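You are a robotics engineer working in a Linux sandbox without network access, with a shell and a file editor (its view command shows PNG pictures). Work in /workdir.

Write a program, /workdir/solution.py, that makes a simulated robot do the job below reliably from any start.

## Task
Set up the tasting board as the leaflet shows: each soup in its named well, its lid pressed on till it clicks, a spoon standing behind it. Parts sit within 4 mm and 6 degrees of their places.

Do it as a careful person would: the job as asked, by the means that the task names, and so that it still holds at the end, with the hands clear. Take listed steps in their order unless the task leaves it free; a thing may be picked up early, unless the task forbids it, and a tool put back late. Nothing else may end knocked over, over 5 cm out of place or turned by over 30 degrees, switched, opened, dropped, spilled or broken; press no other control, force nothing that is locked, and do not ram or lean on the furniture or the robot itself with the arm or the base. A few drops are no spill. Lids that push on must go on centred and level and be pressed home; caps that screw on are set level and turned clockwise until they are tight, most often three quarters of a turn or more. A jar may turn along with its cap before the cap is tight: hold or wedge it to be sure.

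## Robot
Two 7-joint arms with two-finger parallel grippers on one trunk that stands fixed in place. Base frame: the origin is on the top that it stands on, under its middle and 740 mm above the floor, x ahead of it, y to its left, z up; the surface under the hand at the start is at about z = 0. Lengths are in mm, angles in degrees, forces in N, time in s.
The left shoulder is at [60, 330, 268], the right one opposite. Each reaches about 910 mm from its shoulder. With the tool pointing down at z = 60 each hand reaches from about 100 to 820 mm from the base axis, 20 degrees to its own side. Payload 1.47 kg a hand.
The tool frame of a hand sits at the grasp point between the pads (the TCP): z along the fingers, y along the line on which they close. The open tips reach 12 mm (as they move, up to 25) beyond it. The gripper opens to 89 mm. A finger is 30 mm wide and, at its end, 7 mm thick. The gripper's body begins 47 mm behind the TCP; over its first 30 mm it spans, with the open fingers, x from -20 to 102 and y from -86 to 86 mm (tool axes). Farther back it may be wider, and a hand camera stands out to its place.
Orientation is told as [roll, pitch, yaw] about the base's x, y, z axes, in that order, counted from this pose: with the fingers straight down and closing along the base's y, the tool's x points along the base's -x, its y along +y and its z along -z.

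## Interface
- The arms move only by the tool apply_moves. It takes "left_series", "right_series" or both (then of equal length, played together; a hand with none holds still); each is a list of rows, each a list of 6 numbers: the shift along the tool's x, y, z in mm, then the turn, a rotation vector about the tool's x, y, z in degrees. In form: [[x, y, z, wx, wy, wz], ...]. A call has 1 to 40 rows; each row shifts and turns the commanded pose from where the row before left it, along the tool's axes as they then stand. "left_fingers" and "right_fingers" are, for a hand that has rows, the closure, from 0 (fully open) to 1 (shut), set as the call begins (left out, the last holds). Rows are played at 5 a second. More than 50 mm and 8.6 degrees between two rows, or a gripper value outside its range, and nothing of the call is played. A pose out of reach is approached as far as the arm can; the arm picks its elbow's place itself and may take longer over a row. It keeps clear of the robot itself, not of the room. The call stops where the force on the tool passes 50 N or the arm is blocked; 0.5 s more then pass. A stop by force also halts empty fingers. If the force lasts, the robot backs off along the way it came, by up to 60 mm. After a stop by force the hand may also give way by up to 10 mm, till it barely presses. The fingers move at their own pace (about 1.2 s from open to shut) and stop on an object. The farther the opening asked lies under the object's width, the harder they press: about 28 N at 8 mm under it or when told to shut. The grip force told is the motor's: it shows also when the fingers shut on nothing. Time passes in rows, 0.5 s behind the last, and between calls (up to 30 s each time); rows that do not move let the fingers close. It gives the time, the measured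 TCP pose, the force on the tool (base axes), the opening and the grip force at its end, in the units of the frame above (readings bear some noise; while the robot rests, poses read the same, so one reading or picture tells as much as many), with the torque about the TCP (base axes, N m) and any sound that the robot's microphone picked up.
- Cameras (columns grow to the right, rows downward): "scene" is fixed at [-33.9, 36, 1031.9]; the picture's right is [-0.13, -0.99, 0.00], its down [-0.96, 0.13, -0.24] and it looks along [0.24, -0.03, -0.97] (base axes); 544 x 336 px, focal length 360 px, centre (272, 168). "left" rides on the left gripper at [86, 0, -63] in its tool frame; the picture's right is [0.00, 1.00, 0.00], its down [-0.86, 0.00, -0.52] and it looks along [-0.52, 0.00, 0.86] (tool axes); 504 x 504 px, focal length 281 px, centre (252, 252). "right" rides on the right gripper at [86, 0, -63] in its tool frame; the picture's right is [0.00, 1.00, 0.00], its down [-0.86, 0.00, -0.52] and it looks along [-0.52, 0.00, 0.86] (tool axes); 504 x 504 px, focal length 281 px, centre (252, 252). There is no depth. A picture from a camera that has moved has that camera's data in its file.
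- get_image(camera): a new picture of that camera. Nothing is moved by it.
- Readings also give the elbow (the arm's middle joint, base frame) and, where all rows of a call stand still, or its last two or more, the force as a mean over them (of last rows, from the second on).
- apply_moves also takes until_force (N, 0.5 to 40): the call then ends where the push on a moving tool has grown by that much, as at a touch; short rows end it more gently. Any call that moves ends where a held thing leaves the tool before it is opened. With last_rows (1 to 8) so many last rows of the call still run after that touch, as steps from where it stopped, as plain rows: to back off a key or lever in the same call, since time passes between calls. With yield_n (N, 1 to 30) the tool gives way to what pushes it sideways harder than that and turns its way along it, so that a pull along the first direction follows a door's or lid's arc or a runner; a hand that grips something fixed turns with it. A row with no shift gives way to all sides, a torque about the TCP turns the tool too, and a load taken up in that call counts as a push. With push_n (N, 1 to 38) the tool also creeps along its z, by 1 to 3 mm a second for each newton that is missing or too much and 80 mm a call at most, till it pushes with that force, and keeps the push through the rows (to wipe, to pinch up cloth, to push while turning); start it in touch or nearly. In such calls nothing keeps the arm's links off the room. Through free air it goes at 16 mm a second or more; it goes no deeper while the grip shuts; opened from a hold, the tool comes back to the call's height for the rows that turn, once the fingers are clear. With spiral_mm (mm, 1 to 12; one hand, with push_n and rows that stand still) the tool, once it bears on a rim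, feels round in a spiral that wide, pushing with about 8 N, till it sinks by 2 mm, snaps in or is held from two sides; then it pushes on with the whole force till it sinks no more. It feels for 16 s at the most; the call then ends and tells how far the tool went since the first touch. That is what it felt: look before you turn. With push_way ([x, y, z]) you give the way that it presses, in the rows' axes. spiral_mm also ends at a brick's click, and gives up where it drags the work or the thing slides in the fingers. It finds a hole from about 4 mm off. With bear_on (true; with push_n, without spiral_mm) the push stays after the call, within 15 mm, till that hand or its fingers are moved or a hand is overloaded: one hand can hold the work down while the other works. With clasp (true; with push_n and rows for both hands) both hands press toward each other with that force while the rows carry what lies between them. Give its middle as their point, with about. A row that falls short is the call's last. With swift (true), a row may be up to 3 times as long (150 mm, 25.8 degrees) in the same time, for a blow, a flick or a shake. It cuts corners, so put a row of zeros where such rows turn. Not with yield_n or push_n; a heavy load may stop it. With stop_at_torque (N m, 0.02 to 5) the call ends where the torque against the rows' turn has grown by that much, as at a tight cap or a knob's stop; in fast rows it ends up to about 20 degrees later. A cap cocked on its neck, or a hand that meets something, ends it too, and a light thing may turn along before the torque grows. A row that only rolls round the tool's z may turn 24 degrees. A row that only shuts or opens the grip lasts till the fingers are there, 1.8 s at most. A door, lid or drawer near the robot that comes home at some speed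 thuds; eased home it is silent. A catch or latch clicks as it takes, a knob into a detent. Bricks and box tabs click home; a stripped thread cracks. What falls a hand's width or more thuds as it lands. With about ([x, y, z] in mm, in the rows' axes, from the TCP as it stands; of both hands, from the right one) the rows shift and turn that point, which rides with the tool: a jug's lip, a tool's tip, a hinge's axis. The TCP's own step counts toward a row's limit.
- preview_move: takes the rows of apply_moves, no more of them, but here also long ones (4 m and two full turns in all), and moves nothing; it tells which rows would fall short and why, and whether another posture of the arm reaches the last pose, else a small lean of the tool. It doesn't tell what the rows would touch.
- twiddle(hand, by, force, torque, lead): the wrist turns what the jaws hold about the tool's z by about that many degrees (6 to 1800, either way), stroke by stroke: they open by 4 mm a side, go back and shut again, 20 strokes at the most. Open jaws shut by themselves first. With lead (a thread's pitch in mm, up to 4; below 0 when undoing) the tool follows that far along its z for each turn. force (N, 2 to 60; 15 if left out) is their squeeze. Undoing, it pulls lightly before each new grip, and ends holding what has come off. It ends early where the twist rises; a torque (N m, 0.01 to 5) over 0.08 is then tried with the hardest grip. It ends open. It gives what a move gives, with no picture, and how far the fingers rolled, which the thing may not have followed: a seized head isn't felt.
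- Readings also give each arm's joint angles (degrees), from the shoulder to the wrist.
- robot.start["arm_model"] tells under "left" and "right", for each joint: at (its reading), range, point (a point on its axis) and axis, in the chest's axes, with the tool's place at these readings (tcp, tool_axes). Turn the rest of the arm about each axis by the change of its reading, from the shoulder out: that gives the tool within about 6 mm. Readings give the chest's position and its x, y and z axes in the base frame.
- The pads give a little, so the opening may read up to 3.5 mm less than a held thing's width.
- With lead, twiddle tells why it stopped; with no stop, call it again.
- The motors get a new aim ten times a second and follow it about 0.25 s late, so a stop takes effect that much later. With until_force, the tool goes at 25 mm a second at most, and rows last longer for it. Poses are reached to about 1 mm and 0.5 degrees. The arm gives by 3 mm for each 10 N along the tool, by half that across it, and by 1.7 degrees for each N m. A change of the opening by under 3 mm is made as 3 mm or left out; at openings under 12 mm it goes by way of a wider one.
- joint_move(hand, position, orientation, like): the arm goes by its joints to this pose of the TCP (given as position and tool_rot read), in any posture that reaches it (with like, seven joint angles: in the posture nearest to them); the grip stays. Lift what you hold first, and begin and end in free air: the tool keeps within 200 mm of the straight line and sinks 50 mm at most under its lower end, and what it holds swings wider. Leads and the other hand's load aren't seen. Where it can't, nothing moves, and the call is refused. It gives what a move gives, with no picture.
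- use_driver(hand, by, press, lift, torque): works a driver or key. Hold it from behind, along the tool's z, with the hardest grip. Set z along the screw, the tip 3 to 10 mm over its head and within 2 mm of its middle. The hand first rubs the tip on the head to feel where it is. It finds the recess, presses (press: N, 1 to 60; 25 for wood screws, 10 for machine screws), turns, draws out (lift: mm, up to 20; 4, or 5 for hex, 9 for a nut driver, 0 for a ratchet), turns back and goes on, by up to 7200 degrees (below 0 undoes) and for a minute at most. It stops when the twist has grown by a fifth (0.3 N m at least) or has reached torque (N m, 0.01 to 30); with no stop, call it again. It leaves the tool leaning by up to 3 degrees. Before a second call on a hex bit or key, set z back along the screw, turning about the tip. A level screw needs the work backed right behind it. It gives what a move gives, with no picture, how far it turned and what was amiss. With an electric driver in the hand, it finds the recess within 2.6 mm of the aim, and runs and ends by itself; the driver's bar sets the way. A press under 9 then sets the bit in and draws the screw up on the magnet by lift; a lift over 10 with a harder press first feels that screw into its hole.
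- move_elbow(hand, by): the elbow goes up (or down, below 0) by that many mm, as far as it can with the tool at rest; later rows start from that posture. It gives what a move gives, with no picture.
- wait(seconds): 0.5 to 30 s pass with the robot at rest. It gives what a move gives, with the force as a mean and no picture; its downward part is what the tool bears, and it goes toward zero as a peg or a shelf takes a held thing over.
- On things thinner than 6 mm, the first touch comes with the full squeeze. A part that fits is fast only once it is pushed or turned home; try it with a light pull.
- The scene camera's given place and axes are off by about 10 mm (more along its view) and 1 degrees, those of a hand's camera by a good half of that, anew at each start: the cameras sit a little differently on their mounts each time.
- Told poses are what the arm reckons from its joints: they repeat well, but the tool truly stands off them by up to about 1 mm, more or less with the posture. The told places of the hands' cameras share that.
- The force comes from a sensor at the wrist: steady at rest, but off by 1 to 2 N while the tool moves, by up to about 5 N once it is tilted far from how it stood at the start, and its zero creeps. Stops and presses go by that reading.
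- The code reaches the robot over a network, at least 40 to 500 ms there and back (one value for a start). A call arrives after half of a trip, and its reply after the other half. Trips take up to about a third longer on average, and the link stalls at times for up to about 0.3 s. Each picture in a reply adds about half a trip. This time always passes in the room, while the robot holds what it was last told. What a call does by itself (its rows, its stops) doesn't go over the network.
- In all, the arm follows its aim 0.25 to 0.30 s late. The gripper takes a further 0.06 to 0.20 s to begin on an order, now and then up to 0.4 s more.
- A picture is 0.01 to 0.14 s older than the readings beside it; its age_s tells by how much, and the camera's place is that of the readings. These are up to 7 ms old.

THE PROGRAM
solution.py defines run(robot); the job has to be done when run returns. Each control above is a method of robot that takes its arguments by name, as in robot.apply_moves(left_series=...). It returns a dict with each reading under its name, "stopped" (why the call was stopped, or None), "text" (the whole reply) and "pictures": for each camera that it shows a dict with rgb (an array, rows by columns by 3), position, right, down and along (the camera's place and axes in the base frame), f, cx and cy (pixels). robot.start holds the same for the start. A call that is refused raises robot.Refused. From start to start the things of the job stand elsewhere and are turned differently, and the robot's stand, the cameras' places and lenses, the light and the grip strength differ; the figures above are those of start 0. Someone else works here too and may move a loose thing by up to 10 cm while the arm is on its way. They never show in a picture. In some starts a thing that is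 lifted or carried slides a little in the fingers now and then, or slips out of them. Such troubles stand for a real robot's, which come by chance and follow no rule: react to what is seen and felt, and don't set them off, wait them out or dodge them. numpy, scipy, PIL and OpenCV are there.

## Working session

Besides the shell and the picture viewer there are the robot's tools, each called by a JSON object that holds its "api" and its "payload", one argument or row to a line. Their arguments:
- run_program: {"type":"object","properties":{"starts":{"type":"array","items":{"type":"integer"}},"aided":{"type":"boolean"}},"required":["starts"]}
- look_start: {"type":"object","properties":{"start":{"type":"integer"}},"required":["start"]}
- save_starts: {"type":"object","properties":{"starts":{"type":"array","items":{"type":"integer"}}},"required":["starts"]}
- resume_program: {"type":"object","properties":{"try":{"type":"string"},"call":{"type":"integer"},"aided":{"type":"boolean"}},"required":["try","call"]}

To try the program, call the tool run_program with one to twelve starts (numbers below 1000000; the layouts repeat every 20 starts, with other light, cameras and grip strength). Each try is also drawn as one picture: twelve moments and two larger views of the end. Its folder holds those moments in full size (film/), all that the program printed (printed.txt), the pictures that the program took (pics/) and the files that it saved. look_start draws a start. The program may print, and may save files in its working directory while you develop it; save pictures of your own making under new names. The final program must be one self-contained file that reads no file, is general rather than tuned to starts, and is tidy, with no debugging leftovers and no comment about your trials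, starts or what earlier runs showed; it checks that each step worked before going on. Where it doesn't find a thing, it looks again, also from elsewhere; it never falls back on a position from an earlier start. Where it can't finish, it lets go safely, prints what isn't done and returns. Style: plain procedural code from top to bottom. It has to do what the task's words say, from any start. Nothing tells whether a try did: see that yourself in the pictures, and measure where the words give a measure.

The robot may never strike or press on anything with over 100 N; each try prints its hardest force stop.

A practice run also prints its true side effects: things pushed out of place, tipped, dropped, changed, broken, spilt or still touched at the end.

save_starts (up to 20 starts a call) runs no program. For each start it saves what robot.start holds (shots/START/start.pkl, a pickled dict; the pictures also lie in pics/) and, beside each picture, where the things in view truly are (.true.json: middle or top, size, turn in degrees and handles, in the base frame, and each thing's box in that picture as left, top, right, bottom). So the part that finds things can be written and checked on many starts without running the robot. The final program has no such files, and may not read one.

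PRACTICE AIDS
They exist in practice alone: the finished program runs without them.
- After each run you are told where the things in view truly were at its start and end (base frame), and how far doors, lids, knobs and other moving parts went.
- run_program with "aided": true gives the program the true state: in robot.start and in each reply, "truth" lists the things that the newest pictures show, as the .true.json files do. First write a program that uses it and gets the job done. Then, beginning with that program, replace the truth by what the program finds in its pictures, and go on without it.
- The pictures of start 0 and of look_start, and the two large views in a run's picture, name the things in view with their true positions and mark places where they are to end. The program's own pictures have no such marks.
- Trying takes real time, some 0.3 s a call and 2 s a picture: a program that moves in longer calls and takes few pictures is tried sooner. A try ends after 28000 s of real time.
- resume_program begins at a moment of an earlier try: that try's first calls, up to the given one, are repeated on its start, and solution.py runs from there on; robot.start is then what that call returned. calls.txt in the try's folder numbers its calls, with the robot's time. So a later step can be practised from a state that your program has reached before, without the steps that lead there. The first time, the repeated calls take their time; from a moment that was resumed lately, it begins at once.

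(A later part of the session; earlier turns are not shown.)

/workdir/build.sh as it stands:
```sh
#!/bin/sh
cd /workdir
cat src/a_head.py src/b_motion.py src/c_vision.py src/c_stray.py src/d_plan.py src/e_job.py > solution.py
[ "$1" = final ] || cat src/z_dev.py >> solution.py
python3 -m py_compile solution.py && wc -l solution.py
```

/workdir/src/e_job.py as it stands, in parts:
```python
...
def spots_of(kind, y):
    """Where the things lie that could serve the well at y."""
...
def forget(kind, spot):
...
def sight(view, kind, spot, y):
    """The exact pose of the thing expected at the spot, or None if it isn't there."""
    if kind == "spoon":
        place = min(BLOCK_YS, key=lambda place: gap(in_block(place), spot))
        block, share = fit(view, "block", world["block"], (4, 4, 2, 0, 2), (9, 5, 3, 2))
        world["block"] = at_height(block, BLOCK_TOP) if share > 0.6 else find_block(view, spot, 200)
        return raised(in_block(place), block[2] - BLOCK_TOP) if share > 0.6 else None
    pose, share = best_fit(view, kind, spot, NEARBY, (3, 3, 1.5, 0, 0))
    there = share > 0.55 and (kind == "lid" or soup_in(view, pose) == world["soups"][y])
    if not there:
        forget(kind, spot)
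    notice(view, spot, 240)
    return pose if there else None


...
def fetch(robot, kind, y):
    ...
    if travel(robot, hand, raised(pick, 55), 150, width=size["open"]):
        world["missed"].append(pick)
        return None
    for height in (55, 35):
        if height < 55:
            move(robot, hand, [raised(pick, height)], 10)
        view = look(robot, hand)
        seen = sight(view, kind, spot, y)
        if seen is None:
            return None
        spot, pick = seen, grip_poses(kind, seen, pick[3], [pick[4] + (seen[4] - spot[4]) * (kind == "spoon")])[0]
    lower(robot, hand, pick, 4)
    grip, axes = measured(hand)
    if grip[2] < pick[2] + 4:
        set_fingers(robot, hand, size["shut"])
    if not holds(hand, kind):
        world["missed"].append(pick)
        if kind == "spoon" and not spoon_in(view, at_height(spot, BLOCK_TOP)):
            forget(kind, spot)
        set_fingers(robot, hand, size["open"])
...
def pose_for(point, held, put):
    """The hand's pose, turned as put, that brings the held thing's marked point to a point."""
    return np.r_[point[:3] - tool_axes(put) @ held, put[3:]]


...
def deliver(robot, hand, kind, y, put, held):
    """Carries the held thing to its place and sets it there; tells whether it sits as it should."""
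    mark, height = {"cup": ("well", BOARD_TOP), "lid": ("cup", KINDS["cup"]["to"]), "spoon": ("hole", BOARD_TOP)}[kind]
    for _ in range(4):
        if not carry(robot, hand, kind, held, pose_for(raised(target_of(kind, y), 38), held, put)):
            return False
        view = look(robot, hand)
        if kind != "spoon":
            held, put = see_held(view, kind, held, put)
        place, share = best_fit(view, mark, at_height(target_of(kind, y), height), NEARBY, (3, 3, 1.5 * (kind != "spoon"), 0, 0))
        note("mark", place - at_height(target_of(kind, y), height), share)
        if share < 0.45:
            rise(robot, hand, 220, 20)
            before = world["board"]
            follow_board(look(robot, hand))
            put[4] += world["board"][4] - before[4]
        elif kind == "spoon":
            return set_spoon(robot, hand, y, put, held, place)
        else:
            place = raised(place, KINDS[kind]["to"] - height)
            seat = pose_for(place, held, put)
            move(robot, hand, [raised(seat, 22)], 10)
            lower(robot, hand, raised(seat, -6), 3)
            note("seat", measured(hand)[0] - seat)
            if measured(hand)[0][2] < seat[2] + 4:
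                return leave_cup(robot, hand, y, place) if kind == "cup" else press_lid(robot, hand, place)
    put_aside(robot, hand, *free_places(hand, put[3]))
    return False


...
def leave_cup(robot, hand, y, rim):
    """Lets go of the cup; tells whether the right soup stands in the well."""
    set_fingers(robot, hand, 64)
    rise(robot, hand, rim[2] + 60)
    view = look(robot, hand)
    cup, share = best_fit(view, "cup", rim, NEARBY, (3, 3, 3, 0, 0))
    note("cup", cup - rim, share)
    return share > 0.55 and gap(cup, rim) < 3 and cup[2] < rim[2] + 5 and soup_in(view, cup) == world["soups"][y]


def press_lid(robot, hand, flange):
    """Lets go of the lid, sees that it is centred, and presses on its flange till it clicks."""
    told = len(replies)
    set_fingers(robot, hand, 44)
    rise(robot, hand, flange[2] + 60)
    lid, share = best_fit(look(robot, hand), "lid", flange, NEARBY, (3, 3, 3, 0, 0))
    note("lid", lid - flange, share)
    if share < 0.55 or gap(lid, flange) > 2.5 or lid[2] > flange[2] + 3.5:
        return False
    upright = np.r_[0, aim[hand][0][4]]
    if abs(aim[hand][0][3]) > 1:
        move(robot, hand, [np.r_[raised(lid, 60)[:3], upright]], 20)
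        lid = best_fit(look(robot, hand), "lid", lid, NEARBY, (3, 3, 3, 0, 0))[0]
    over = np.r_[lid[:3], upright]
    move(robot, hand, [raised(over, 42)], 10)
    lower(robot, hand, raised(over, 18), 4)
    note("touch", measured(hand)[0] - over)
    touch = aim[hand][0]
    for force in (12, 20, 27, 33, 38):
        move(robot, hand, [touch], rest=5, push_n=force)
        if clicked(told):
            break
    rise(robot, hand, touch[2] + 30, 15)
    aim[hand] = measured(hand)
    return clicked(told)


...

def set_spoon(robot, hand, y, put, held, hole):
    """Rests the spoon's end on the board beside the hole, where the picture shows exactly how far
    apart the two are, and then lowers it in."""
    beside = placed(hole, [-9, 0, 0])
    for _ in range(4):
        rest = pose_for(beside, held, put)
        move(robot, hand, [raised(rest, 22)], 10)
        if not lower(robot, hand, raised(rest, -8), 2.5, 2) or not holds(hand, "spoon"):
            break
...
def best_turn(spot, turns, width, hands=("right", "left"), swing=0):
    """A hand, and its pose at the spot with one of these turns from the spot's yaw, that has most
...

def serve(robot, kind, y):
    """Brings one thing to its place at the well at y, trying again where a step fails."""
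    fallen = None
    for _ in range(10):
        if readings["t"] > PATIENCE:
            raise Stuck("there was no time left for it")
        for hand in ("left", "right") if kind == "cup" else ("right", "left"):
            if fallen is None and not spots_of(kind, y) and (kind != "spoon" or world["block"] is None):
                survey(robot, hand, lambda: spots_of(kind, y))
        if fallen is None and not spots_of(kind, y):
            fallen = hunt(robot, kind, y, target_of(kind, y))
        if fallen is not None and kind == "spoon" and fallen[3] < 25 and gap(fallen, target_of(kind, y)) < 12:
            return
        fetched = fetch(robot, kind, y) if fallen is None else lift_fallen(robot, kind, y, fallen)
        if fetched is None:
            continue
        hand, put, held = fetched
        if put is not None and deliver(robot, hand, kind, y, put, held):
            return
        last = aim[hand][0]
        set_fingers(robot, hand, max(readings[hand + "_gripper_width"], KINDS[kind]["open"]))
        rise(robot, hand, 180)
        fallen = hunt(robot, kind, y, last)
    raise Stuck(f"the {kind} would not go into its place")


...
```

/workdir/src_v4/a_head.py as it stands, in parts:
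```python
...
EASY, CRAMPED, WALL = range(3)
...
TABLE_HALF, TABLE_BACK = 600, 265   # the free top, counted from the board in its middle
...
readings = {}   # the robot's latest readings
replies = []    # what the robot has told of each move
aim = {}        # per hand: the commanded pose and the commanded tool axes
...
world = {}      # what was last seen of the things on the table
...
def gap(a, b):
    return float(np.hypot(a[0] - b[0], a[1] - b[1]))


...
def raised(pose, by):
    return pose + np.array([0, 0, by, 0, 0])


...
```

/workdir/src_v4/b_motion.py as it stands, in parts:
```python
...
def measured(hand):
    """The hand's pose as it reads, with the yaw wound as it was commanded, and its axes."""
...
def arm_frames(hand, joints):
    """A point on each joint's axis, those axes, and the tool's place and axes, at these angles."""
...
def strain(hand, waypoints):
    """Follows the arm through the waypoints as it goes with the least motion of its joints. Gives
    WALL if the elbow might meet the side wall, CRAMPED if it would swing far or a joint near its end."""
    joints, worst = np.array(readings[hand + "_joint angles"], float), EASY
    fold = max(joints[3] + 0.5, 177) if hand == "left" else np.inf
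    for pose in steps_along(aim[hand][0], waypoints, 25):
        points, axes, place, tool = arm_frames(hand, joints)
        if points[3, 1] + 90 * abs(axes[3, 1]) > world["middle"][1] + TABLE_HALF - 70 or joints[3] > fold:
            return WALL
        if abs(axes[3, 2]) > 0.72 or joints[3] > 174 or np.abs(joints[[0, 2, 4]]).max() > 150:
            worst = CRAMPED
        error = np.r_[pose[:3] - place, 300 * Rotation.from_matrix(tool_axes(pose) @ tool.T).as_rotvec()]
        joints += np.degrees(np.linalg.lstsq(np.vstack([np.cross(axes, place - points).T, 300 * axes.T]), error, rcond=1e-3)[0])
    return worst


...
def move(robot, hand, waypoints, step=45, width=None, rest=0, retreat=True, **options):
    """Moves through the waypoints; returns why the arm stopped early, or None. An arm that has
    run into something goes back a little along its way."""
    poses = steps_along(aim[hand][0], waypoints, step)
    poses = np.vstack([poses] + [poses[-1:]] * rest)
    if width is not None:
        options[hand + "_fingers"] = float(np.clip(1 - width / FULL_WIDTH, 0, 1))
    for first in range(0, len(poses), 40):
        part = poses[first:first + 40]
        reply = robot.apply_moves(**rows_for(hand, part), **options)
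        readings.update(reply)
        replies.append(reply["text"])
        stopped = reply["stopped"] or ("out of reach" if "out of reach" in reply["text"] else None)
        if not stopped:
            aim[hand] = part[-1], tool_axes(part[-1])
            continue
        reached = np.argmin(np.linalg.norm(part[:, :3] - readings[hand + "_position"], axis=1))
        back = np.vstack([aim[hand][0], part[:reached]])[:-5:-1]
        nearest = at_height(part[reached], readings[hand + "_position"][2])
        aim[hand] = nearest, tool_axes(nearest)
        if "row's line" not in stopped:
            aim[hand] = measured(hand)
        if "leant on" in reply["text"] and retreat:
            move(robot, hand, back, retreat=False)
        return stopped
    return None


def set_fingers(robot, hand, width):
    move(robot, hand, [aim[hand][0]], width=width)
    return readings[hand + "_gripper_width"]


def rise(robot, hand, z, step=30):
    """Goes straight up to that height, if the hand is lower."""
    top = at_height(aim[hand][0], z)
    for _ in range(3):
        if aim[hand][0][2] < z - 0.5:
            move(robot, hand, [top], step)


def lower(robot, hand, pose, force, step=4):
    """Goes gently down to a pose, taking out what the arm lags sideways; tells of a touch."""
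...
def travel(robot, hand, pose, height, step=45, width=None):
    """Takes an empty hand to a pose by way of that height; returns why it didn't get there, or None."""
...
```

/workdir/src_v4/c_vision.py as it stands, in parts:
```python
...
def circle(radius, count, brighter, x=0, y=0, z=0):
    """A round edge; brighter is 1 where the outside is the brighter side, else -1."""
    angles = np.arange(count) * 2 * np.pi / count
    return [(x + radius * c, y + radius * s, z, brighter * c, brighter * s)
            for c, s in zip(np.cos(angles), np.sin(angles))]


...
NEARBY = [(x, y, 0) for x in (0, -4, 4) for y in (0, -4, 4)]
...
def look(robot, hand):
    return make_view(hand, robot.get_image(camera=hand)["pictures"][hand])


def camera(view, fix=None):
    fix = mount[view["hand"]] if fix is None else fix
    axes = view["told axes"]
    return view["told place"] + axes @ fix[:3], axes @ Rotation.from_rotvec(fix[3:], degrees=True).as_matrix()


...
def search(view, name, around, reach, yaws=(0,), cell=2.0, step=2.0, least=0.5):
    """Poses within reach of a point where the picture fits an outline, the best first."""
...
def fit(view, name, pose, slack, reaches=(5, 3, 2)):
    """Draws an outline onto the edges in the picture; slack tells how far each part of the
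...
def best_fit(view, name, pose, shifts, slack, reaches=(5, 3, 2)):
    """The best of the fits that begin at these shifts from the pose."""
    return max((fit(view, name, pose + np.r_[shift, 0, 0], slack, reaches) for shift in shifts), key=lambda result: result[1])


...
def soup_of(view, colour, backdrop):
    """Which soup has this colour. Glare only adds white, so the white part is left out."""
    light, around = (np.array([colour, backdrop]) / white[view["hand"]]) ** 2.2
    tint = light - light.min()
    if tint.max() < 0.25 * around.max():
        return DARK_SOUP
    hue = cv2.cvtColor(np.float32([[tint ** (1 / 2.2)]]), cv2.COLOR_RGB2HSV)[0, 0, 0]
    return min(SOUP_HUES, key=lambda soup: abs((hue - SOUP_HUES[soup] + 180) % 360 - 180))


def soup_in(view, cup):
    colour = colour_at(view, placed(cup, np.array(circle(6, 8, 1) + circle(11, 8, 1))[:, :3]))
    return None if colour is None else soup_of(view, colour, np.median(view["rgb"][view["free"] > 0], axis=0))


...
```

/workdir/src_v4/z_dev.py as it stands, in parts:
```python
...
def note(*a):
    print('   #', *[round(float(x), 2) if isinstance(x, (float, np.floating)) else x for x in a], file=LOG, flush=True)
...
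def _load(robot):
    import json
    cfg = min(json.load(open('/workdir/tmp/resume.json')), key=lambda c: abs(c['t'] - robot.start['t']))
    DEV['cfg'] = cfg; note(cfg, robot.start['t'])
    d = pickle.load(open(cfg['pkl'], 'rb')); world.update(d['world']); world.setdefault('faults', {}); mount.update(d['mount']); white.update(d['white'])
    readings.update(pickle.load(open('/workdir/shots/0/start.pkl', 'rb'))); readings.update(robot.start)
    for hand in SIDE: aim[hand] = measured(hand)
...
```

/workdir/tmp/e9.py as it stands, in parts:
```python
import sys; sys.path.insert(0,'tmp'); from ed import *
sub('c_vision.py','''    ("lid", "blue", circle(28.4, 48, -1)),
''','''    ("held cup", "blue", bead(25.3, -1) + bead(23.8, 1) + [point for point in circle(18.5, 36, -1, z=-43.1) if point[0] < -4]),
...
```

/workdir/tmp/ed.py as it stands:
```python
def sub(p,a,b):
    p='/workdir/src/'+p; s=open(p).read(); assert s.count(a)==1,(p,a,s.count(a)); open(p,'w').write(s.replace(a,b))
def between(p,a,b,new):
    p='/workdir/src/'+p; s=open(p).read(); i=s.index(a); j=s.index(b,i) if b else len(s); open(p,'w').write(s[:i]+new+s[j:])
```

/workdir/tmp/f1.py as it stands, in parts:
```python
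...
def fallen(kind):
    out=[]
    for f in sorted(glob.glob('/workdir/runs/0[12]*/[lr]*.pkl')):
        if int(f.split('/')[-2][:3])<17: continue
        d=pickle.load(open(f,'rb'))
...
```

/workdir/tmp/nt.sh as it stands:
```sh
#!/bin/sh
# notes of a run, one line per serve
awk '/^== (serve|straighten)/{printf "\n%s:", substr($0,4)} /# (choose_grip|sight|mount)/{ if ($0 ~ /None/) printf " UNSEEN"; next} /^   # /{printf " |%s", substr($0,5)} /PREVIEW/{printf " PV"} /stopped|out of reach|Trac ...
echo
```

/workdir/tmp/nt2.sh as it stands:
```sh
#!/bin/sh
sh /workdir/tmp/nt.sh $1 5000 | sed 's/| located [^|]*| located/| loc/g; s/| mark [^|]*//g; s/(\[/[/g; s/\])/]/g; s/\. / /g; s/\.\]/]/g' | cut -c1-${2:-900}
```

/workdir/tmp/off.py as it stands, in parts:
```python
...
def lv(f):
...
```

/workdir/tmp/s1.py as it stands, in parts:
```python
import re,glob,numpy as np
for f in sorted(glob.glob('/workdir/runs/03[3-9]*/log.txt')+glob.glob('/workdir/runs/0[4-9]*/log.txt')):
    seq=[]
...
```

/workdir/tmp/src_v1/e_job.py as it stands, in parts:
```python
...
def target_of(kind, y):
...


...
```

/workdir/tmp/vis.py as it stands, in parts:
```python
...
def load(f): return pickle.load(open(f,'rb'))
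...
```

```bash
cd /workdir && python3 - <<'E'
import sys
sys.path.insert(0,'tmp'); from ed import *
sub('c_vision.py','''    """Which soup has this colour. Glare only adds white, so the white part is left out."""''','''    """Which soup has this colour. Glare only adds white, so the white part is left out; shade
    makes a colour dark, but not dull."""''')
sub('c_vision.py','if tint.max() < 0.25 * around.max():','if tint.max() < min(0.27 * around.max(), 0.65 * light.max()):')
E
cd tmp && cat > s4.py <<'E'
from off import *
bad={z:[] for z in (0,-3,-6,-9)};n=0
for run in sorted(glob.glob('/workdir/runs/03[0-9]_*')+glob.glob('/workdir/runs/016_*')):
    if run.endswith('030_start7'): continue
    for f in sorted(glob.glob(run+'/*.pkl')):
        d=pickle.load(open(f,'rb'))
        if not d.get('tag') or not d['truth']: continue
        tag=d['tag']
        if tag[0]=='survey' or tag[:2]==('fetch','cup') or tag[0]=='leave_cup':
            v=lv(f);p=measured(v['hand'])[0];back=np.median(v['rgb'][v['free']>0],axis=0)
            for t in v['truth']:
                if 'soup' in t['name'] and t['tilt']<5:
                    spot=np.r_[t['centre'][:2],t['foot_top_z'][1]-0.8,0,0]
                    if gap(spot,p)>380: continue
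                    pose,share=fit(v,'cup',spot,(3,3,1.5,0,0))
                    if share<.5: continue
                    n+=1
                    for z in bad:
                        s=soup_in(v,raised(pose,z))
                        if s and s[:4]!=t['name'][:4]: bad[z].append((f[14:-4],t['name'][:4],s[:4],round(gap(camera(v)[0],spot)),round(camera(v)[0][2]-44)))
for z in bad: print(z,len(bad[z]),n)
for z in (-3,-6): print(bad[z])
E
timeout 570 python3 s4.py; cd ..; sh tmp/lg.sh runs/037_start0 "== serve cup -120" "== deliver" 170
```

```text
0 19 1081
-3 3 1081
-6 1 1081
-9 0 1081
[('036_start12/l038', 'spli', 'corn', 337, 64), ('036_start12/l040', 'spli', 'blac', 337, 46), ('036_start2/l147', 'blac', 'corn', 369, 66)]
[('036_start12/l038', 'spli', 'blac', 337, 64)]
== serve cup -120
== fetch cup -120
 # choose_grip cup -> ('left', ([147. , 238.8, 44.2, 0. , 0. ]), ([147. , 238.8, 45.2, -32. , 105. ]), ([ 317.7, -127. , 54.2, -32. , 90. ])) cpu 0.06
84 l {'left': 0.21} [146.9, 237.2, 101.2] [0.0, -32.2, 105.1] F [0.1, 0.5, -0.4] w 70.4 t 139.8 
85 l PIC 
 # sight cup -120 -> None cpu 0.19
== fetch cup -120
 # choose_grip cup -> ('left', ([126. , 184.8, 44.2, 0. , 0. ]), ([126. , 184.8, 45.2, -24. , 105. ]), ([ 317.7, -127. , 54.2, -24. , 105. ])) cpu 0.09
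87 l {'left': 0.21} [126.3, 184.1, 100.9] [-0.1, -24.5, 105.1] F [0.0, 0.6, -0.4] w 70.4 t 142.6 
88 l PIC black d[-6.3, -16.1, -77.9] z[0.0, 45.0] yaw93.0 tilt0
 # sight cup -120 -> None cpu 0.22
== fetch cup -120
 # choose_grip cup -> ('left', ([120. , 168.8, 44.2, 0. , 0. ]), ([120. , 168.8, 45.2, -24. , 120. ]), ([ 317.7, -127. , 54.2, -24. , 120. ])) cpu 0.16
90 l {'left': 0.21} [120.7, 167.4, 101.2] [-0.3, -24.3, 120.1] F [0.2, 0.5, -0.2] w 70.4 t 145.9 
91 l PIC black d[-0.7, 0.6, -78.2] z[0.0, 45.0] yaw93.0 tilt0
 # sight cup -120 -> [120.2 168.3 45.1 0. 0. ] cpu 0.22
92 l [120.4, 167.4, 81.6] [-0.3, -24.2, 120.1] F [0.1, 0.6, -0.3] w 70.4 t 148.0 
93 l PIC black d[-0.4, 0.6, -58.6] z[0.0, 45.0] yaw93.0 tilt0
 # sight cup -120 -> [120. 168.3 45. 0. 0. ] cpu 0.2
94 l {'until_force': 4} [119.9, 167.3, 56.6] [-0.2, -24.2, 120.1] F [0.2, 0.5, -0.3] w 70.4 t 150.5 
95 l {'until_force': 4} [120.0, 168.7, 46.1] [-0.2, -24.2, 120.0] F [0.1, 0.3, -0.4] w 70.4 t 151.8 
96 l {'left': 0.48} [120.2, 168.7, 46.3] [-0.3, -24.2, 120.1] F [0.2, 0.5, -0.1] w 50.3 t 153.6 
```

```bash
cd /workdir && python3 - <<'E'
import sys
sys.path.insert(0,'tmp'); from ed import *
sub('c_vision.py','np.array(circle(6, 8, 1) + circle(11, 8, 1))[:, :3]))','np.array(circle(6, 8, 1, z=-8) + circle(11, 8, 1, z=-8))[:, :3]))')
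sub('e_job.py','there = share > 0.55 and (kind == "lid" or soup_in(view, pose) == world["soups"][y])','there = share > 0.55 if kind == "lid" else share > 0.42 and soup_in(view, pose) == world["soups"][y]')
sub('e_job.py','return share > 0.55 and gap(cup, rim) < 3','return share > 0.42 and gap(cup, rim) < 3')
sub('e_job.py','''        if seen is None:
            return None
        spot, pick''','''        if seen is None:
            world["missed"].append(pick)
            return None
        spot, pick''')
sub('a_head.py','replies = []    # what the robot has told of each move','sounds = []     # what has been heard since the thing in hand was taken to its place')
sub('b_motion.py','''        replies.append(reply["text"])
''','''        sounds.extend(line for line in reply["text"].splitlines() if line.startswith("heard"))
''')
sub('e_job.py','''            seat = pose_for(place, held, put)
''','''            seat = pose_for(place, held, put)
            sounds.clear()
''')
between('e_job.py','def press_lid(','def set_spoon(','''def lid_on(robot, hand, flange):
    """Looks from above: the lid's pose if it lies centred on its cup, else None."""
    rise(robot, hand, flange[2] + 60)
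    lid, share = best_fit(look(robot, hand), "lid", flange, NEARBY, (3, 3, 3, 0, 0))
    note("lid", lid - flange, share)
    return lid if share > 0.55 and gap(lid, flange) < 2.5 and lid[2] < flange[2] + 3.5 else None


def press_lid(robot, hand, flange):
    """Lets go of the lid, sees that it is centred, and presses on its flange till it clicks. One that
    takes the full force silently and stays centred was home already."""
    set_fingers(robot, hand, 44)
    lid = lid_on(robot, hand, flange)
    if lid is None:
        return False
    upright = np.r_[0, aim[hand][0][4]]
    if abs(aim[hand][0][3]) > 1:
        move(robot, hand, [np.r_[raised(lid, 60)[:3], upright]], 20)
        lid = best_fit(look(robot, hand), "lid", lid, NEARBY, (3, 3, 3, 0, 0))[0]
    over = np.r_[lid[:3], upright]
    move(robot, hand, [raised(over, 42)], 10)
    lower(robot, hand, raised(over, 18), 4)
    note("touch", measured(hand)[0] - over)
    touch = aim[hand][0]
    for force in (12, 20, 27, 33, 38):
        move(robot, hand, [touch], rest=5, push_n=force)
        clicked = any("snap" in sound or "click" in sound for sound in sounds)
        if clicked:
            break
    rise(robot, hand, touch[2] + 30, 15)
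    aim[hand] = measured(hand)
    return clicked or lid_on(robot, hand, lid) is not None


''')
sub('e_job.py','''def serve(robot, kind, y):''','''def landed(robot, kind, y, fallen):
    """Whether the thing has fallen right into its place, and can stay there."""
    target = target_of(kind, y)
    if kind == "spoon":
        return fallen is not None and fallen[3] < 25 and gap(fallen, target) < 12
    if not any(np.linalg.norm((spot - target)[:3]) < 5 for spot in spots_of(kind, y)):
        return False
    hand, over = best_turn(raised(target, 60), range(0, 360, 30), 64)
    travel(robot, hand, over, 150)
    sounds.clear()
    stays = leave_cup(robot, hand, y, target) if kind == "cup" else press_lid(robot, hand, target)
    if stays:
        forget(kind, target)
    return stays


def serve(robot, kind, y):''')
sub('e_job.py','''        if fallen is not None and kind == "spoon" and fallen[3] < 25 and gap(fallen, target_of(kind, y)) < 12:
''','''        if landed(robot, kind, y, fallen):
''')
E
grep -n "replies\|clicked" src/*.py; cat tmp/ed.py; ./build.sh
```

```text
src/e_job.py:281:        clicked = any("snap" in sound or "click" in sound for sound in sounds)
src/e_job.py:282:        if clicked:
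src/e_job.py:286:    return clicked or lid_on(robot, hand, lid) is not None
def sub(p,a,b):
    p='/workdir/src/'+p; s=open(p).read(); assert s.count(a)==1,(p,a,s.count(a)); open(p,'w').write(s.replace(a,b))
def between(p,a,b,new):
    p='/workdir/src/'+p; s=open(p).read(); i=s.index(a); j=s.index(b,i) if b else len(s); open(p,'w').write(s[:i]+new+s[j:])
1521 solution.py
```

```bash
cd /workdir/tmp && cat > s5.py <<'E'
from off import *
import sys,re
readings.update(pickle.load(open('/workdir/shots/0/start.pkl','rb')))
for run in sys.argv[1:]:
    out=[];tag=''
    by=pickle.load(open(sorted(glob.glob('/workdir/runs/'+run+'/l*.pkl'))[-1],'rb'))['world']['middle'][1]
    for l in open('/workdir/runs/'+run+'/log.txt'):
        if l.startswith('=='): tag=l.strip()
        m=re.match(r'(\d+) l .* q (\[[^\]]*\])',l)
        if m:
            q=np.array(eval(m[2]),float);P,A,_,_=arm_frames('left',q)
            out.append((round(P[3,1]-by),round(P[3,1]+90*abs(A[3,1])-by),tag,re.sub(r' F \[.*?\]','',l.strip())[:150]))
    out.sort(key=lambda o:-o[0])
    for o in out[:2]: print(run,o)
E
python3 s5.py 037_start14 037_start19 037_start0 037_start18; cd ..; for s in 16 18 19 10; do sh tmp/nt2.sh runs/037_start$s 700 | grep -E "loc|UNSEEN|BOARD|fallen" | cut -c1-600; done
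```

```text
037_start14 (407, 473, '== meet_board right', '1 l apply  [424.8, 254.4, 260.4] [0.0, -0.3, 0.1] w 88.8 q [79, -39, -54, 130, -31, 77, -140] t 1.2')
037_start14 (342, 424, '== survey left', "254 l apply {'left_fingers': 0.0} [378.8, 289.6, 299.8] [0.1, 0.2, 89.6] w 88.8 q [40, -35, -25, 133, -14, 80, -69] t 402.6")
037_start19 (468, 501, '== fetch cup -120', "84 l apply {'left_fingers': 0.21} [184.2, 149.2, 100.5] [0.0, -8.4, 90.1] w 70.4 q [-79, 46, 134, 167, -39, 64, 0] t 136.4")
037_start19 (456, 494, '== fetch cup -120', '86 l apply  [184.5, 149.4, 80.5] [0.0, -8.3, 90.2] w 70.4 q [-78, 43, 130, 168, -42, 59, 0] t 138.5')
037_start0 (462, 517, '== lift_fallen lid -120', "750 l apply {'until_force': 3} [362.5, 373.8, 42.6] [-0.4, 70.0, 137.4] w 72.8 q [-68, 17, 17, 160, 84, 66, -176] t 1449.5 ['the left forearm leant on")
037_start0 (462, 517, '== lift_fallen lid -120', "751 l apply  [363.7, 375.9, 43.5] [-0.4, 70.0, 137.4] w 72.8 q [-68, 17, 16, 160, 84, 66, -176] t 1450.4 ['the left forearm leant on something, up to ")
037_start18 (434, 509, '== hunt cup 40', "63 l apply {'left_fingers': 0.0} [279.6, 187.6, 180.2] [0.1, 0.2, 21.9] w 88.7 q [36, -41, -3, 159, -2, 61, -123] t 104.0")
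037_start18 (411, 485, '== hunt cup 40', "77 l apply {'left_fingers': 0.0} [275.1, 184.7, 135.3] [0.0, 0.0, 20.9] w 88.7 q [32, -37, 3, 165, 2, 52, -127] t 132.2")
serve cup 40: (left) | loc [274.7 184.3 27.9 0.8 111.6] 0.88 | TRUE [([0.3, -1.3, -4.9], 0)] | held cup [0.6 -2.6 2.1] -0.85 0.63 | seat [0.6 -0.1 0.7 0.1 -0.3] | cup [0.7 0.3 0.3] 0.83
serve lid -40: (left) | loc [251.3 -138 7.9 1 25.1] 0.87 | TRUE [([0.7, -0 , 1.1], 0)] | held lid [0.4 -2.1 2.3] -0.0 0.8 | seat [0.1 0.1 -2 0 0.1] | lid [0.7 -0.1 0.3] 0.79 | touch [0 0.7 24.6 0 0.1] SNAP (left)
serve cup 40: UNSEEN UNSEEN | held cup [1.2 -0.4 -0.1] -0.07 0.93 | seat [0.7 -0 0.7 -0 0.1] | cup [-0.2 -0.2 1.2] 0.8
```

```bash
cd /workdir && grep -h -o "the [a-z]* [a-z]* leant on[^']*" runs/03[3-9]*/log.txt | sort | uniq -c; grep -n -B8 -m1 "leant" runs/037_start0/log.txt | cut -c1-260
```

```text
      1 the left forearm leant on something, up to 15 N
      1 the left forearm leant on something, up to 18 N
915-745 l PIC black d[6.6, 6.1, -112.3] z[0.0, 45.0] yaw-2.0 tilt0 | lid d[6.6, 6.1, -87.3] z[39.0, 57.0] yaw15.0 tilt0
916-   # located [369.2 369.8  24.2 154.2 137.9] 0.53
917-   # TRUE [(array([ 4.8, -3.8, 23.8]), 0)]
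918-== lift_fallen lid -120
919-   # fallen grip left [363.8 374.7  35.6  70.  137.9] -84.16
920-747 l apply {'left_fingers': 0.18} [363.9, 374.3, 106.0] [-0.6, 70.2, 137.2] F [0.0, 0.0, -0.9] w 72.8 q [-46, -2, -5, 166, 81, 72, -162] t 1444.7 
921-748 l apply  [364.4, 374.3, 66.7] [-0.4, 70.0, 137.3] F [0.2, 0.1, -1.0] w 72.8 q [-46, 9, -5, 162, 85, 71, -171] t 1446.6 
922-749 l apply {'until_force': 3} [363.9, 374.8, 45.0] [-0.5, 70.1, 137.3] F [0.2, 0.1, -0.8] w 72.8 q [-62, 16, 11, 160, 84, 67, -176] t 1448.3 
923:750 l apply {'until_force': 3} [362.5, 373.8, 42.6] [-0.4, 70.0, 137.4] F [0.1, 0.1, -1.0] w 72.8 q [-68, 17, 17, 160, 84, 66, -176] t 1449.5 ['the left forearm leant on something, up to 18 N', 'stopped in row 2 (left hand): the arm was blocked (forearm on
```

```bash
cd /workdir/tmp && grep -m1 "leant" ../runs/037_start0/log.txt | cut -c170-500; cat > s6.py <<'E'
from off import *
import sys,re
readings.update(pickle.load(open('/workdir/shots/0/start.pkl','rb')))
print(arm_frames('left',np.array([-68,17,17,160,84,66,-176.]))[:2])
out=[]
for f in glob.glob('/workdir/runs/03[1-9]*/log.txt'):
    for l in open(f):
        m=re.match(r'(\d+) ([lr]) .* q (\[[^\]]*\])',l)
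        if m and re.search(r'\[-?[\d.]+, (5|6|7)\d\.\d, ',l):
            q=np.array(eval(m[3]),float);P,A,_,_=arm_frames({'l':'left','r':'right'}[m[2]],q)
            out.append((P[3:,2].round().tolist(),f[14:-8],re.sub(r' F \[.*?\]','',l.strip())[:130]))
out.sort(key=lambda o:min(o[0]))
for o in out[:40:3]: print(o)
E
python3 s6.py
```

```text
 something, up to 18 N', 'stopped in row 2 (left hand): the arm was blocked (forearm on something outside); the commanded pose is now the measured one']
(array([[ 60.1 , 330.2 , 267.9 ],
       [ 60.1 , 330.2 , 267.9 ],
       [ 92.2 , 409.66, 548.12],
       [124.45, 448.44, 533.44],
       [208.69, 508.63, 197.99],
       [208.69, 508.63, 197.99],
       [261.48, 468.25,  94.2 ]]), array([[ 0.  ,  0.  , -1.  ],
       [-0.93,  0.37,  0.  ],
       [-0.11, -0.27, -0.96],
       [-0.78,  0.62, -0.09],
       [-0.11,  0.  ,  0.99],
       [-0.69, -0.72, -0.07],
       [-0.7 ,  0.64,  0.33]]))
([464.0, 173.0, 173.0, 72.0], '031_start15', "150 r apply {'until_force': 3} [255.1, 158.4, 23.2] [0.1, 69.8, -165.3] w 68.1 q [107, 39, -18, 123, -91, 56, 159] t 342.5 ['harde")
([468.0, 179.0, 179.0, 79.0], '031_start15', "149 r apply {'until_force': 3} [255.1, 158.3, 25.4] [0.0, 69.8, -165.4] w 68.1 q [107, 38, -18, 123, -91, 56, 159] t 341.1 ['harde")
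([328.0, 153.0, 153.0, 80.0], '037_start0', "785 l apply {'left_fingers': 0.12} [205.2, -433.3, 36.5] [0.2, 70.2, 71.0] w 78.0 q [-78, -71, 135, 81, 143, 61, -122] t 1525.0")
([512.0, 188.0, 188.0, 84.0], '037_start0', "334 l apply {'left_fingers': 0.12} [379.7, 286.0, 30.1] [-0.2, 69.7, 112.1] w 78.4 q [1, 26, -31, 151, 85, 84, -175] t 529.0")
([520.0, 191.0, 191.0, 86.0], '037_start0', "393 l apply {'left_fingers': 0.12} [380.2, 325.7, 34.1] [-0.1, 69.8, 119.4] w 78.4 q [-24, 22, -14, 152, 81, 76, -174] t 663.9")
([523.0, 193.0, 193.0, 87.0], '037_start0', "453 l apply {'left_fingers': 0.12} [380.5, 326.5, 36.9] [-0.2, 69.5, 119.3] w 78.4 q [-34, 21, -5, 152, 79, 72, -173] t 803.4")
([470.0, 192.0, 192.0, 88.0], '037_start0', "513 l apply {'left_fingers': 0.12} [379.5, 326.0, 36.4] [1.4, 69.6, 90.7] w 78.4 q [6, 39, -40, 131, 65, 99, -175] t 938.3")
([533.0, 198.0, 198.0, 94.0], '037_start0', "751 l apply  [363.7, 375.9, 43.5] [-0.4, 70.0, 137.4] w 72.8 q [-68, 17, 16, 160, 84, 66, -176] t 1450.4 ['the left forearm leant ")
([535.0, 201.0, 201.0, 97.0], '031_start15', "192 l apply {'left_fingers': 0.18} [169.0, 84.0, 43.3] [0.5, 70.0, 54.6] w 72.3 q [19, 16, 0, 159, 71, 72, -175] t 423.8 ['hardest")
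([536.0, 202.0, 202.0, 98.0], '037_start0', "753 l apply {'left_fingers': 0.18} [363.5, 375.2, 44.6] [-0.4, 70.0, 137.4] w 72.8 q [-68, 16, 17, 160, 84, 66, -175] t 1452.3")
([476.0, 197.0, 197.0, 99.0], '031_start15', "153 r apply  [245.6, 166.7, 44.1] [0.0, 69.8, -165.3] w 49.2 q [107, 36, -18, 122, -89, 58, 156] t 347.0 ['hardest press of base, ")
([542.0, 215.0, 215.0, 101.0], '035_start10', "238 l apply {'until_force': 3} [438.2, 380.4, 25.8] [-0.2, 59.9, 156.7] w 21.6 q [-41, 13, 13, 159, 125, 53, -174] t 796.5 ['TOUCH")
([544.0, 215.0, 215.0, 101.0], '035_start10', "651 r apply {'right_fingers': 1.0} [177.2, -0.3, 26.5] [0.2, 59.8, -70.4] w 6.0 q [29, 12, 15, 161, 110, 54, -173] t 1572.4")
([367.0, 102.0, 102.0, 101.0], '036_start7', "307 l apply {'left_fingers': 1.0} [233.1, -88.4, 26.7] [0.5, 60.0, 112.3] w 6.0 q [20, 63, 44, 154, 2, -81, -44] t 570.4")
```

```bash
cd /workdir/tmp && cat > s7.py <<'E'
from off import *
import sys,re
readings.update(pickle.load(open('/workdir/shots/0/start.pkl','rb')))
out=[]
for f in glob.glob('/workdir/runs/0[1-9]*/log.txt'):
    P=sorted(glob.glob(f[:-8]+'/[lr]*.pkl'))
    if not P: continue
    w=pickle.load(open(P[-1],'rb')).get('world',{})
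    if 'board' not in w: continue
    by=w.get('middle',w['board'])[1];best=None
    for l in open(f):
        m=re.match(r'(\d+) (l) .* q (\[[^\]]*\])',l)
        if m:
            q=np.array(eval(m[3]),float);P,A,_,_=arm_frames('left',q)
            r=(round(P[4,1]-by),round(P[3,1]-by),round(A[3,1],2),round(P[6,1]-by),'LEANT' if 'leant' in l else '',f[14:-8],m[1],q.astype(int).tolist())
            if 'leant' in l: out.append(r)
            if best is None or r>best: best=r
    if best: out.append(best)
for o in sorted(set(map(str,out)),reverse=True)[:32]: print(o)
E
python3 s7.py
```

```text
(548, 363, np.float64(0.8), 482, '', '037_start0', '515', [15, 9, -52, 136, 52, 98, -154])
(524, 462, np.float64(0.6), 485, 'LEANT', '037_start0', '751', [-68, 17, 16, 160, 84, 66, -176])
(522, 462, np.float64(0.62), 481, 'LEANT', '037_start0', '750', [-68, 17, 17, 160, 84, 66, -176])
(483, 368, np.float64(0.87), 518, '', '014_start3', '58', [-2, -3, -28, 152, -3, 31, -116])
(450, 387, np.float64(0.88), 446, '', '035_start10', '241', [-41, 8, 13, 159, 121, 51, -168])
(439, 349, np.float64(0.85), 460, '', '015_start3', '52', [-10, -24, -22, 171, -16, 33, -92])
(435, 328, np.float64(0.87), 462, '', '012_start3', '97', [-17, -27, -13, 170, -10, 36, -96])
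(431, 360, np.float64(0.96), 398, '', '033_start0', '44', [2, -14, -18, 144, 35, 71, -131])
(430, 307, np.float64(0.92), 458, '', '016_start15', '2', [-32, -36, 13, 132, 8, 84, -112])
(429, 354, np.float64(0.94), 445, '', '012_start1', '82', [3, -16, -22, 150, -8, 44, -102])
(425, 353, np.float64(0.95), 444, '', '030_start1', '84', [4, -8, -23, 152, -5, 35, -60])
(413, 274, np.float64(0.89), 454, '', '037_start19', '48', [-44, -12, 17, 152, 6, 39, -61])
(406, 414, np.float64(0.95), 399, '', '030_start7', '529', [15, -59, -21, 152, -18, 85, -15])
(395, 317, np.float64(0.98), 412, '', '012_start0', '1', [-12, -36, -1, 132, -1, 84, -102])
(395, 313, np.float64(0.97), 413, '', '012_start7', '1', [-12, -36, -2, 132, -1, 84, -103])
(393, 340, np.float64(0.93), 401, '', '037_start16', '71', [-39, 30, 23, 111, -17, 42, -96])
(392, 309, np.float64(0.97), 410, '', '015_start17', '2', [-12, -36, -2, 132, -1, 84, -103])
(388, 331, np.float64(0.98), 402, '', '026_start15', '432', [-19, -38, 11, 133, 7, 85, -101])
(388, 310, np.float64(0.98), 405, '', '015_start10', '2', [-12, -35, -1, 132, -1, 84, -103])
(387, 368, np.float64(0.99), 391, '', '037_start18', '103', [-13, 18, 7, 128, -4, 35, -62])
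(387, 331, np.float64(0.98), 401, 'LEANT', '031_start15', '126', [-19, -38, 11, 132, 7, 85, -100])
(387, 331, np.float64(0.98), 401, '', '027_start15', '105', [-19, -38, 11, 132, 7, 85, -100])
(387, 264, np.float64(0.92), 415, '', '016_start0', '1', [-32, -36, 13, 132, 8, 84, -112])
(382, 259, np.float64(0.92), 411, '', '036_start11', '2', [-32, -37, 13, 132, 8, 84, -112])
(381, 258, np.float64(0.92), 409, '', '036_start7', '1', [-32, -36, 13, 132, 8, 84, -112])
(380, 250, np.float64(0.93), 407, '', '012_start2', '4', [-20, -32, -2, 130, -1, 83, -111])
(378, 296, np.float64(0.95), 399, '', '012_start5', '61', [-7, -6, -11, 146, -2, 40, -91])
(378, 256, np.float64(0.92), 407, '', '037_start10', '2', [-32, -36, 13, 131, 8, 84, -112])
(378, 256, np.float64(0.92), 407, '', '016_start10', '2', [-32, -36, 13, 131, 8, 84, -112])
(378, 255, np.float64(0.92), 406, '', '016_start17', '2', [-32, -36, 13, 132, 8, 84, -112])
(377, 276, np.float64(0.96), 403, '', '032_start0', '265', [-32, -29, 20, 150, 12, 57, -135])
(376, 252, np.float64(0.94), 402, '', '013_start2', '4', [-19, -32, -2, 130, -1, 83, -111])
```

```bash
cd /workdir && python3 - <<'E'
import sys
sys.path.insert(0,'tmp'); from ed import *
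sub('b_motion.py','''        if points[3, 1] + 90 * abs(axes[3, 1]) > world["middle"][1] + TABLE_HALF - 70 or joints[3] > fold:
''','''        forearm = points[4] + axes[4] * (axes[4] @ (points[3] - points[4]))
        leftmost = max(points[3, 1] + 90 * abs(axes[3, 1]), forearm[1] + 40, *points[4:, 1])
        if leftmost > world["middle"][1] + TABLE_HALF - 70 or joints[3] > fold:
''')
sub('b_motion.py','WALL if the elbow might meet the side wall, CRAMPED if it would swing far','WALL if it might meet the side wall, CRAMPED if the elbow would swing far')
E
./build.sh; sed -n '/^def strain/,/^def can_follow/p' src/b_motion.py
```

```text
1523 solution.py
def strain(hand, waypoints):
    """Follows the arm through the waypoints as it goes with the least motion of its joints. Gives
    WALL if it might meet the side wall, CRAMPED if the elbow would swing far or a joint near its end."""
    joints, worst = np.array(readings[hand + "_joint angles"], float), EASY
    fold = max(joints[3] + 0.5, 177) if hand == "left" else np.inf
    for pose in steps_along(aim[hand][0], waypoints, 25):
        points, axes, place, tool = arm_frames(hand, joints)
        forearm = points[4] + axes[4] * (axes[4] @ (points[3] - points[4]))
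        leftmost = max(points[3, 1] + 90 * abs(axes[3, 1]), forearm[1] + 40, *points[4:, 1])
        if leftmost > world["middle"][1] + TABLE_HALF - 70 or joints[3] > fold:
            return WALL
        if abs(axes[3, 2]) > 0.72 or joints[3] > 174 or np.abs(joints[[0, 2, 4]]).max() > 150:
            worst = CRAMPED
        error = np.r_[pose[:3] - place, 300 * Rotation.from_matrix(tool_axes(pose) @ tool.T).as_rotvec()]
        joints += np.degrees(np.linalg.lstsq(np.vstack([np.cross(axes, place - points).T, 300 * axes.T]), error, rcond=1e-3)[0])
    return worst


def can_follow(robot, hand, waypoints, allowed=CRAMPED):
```

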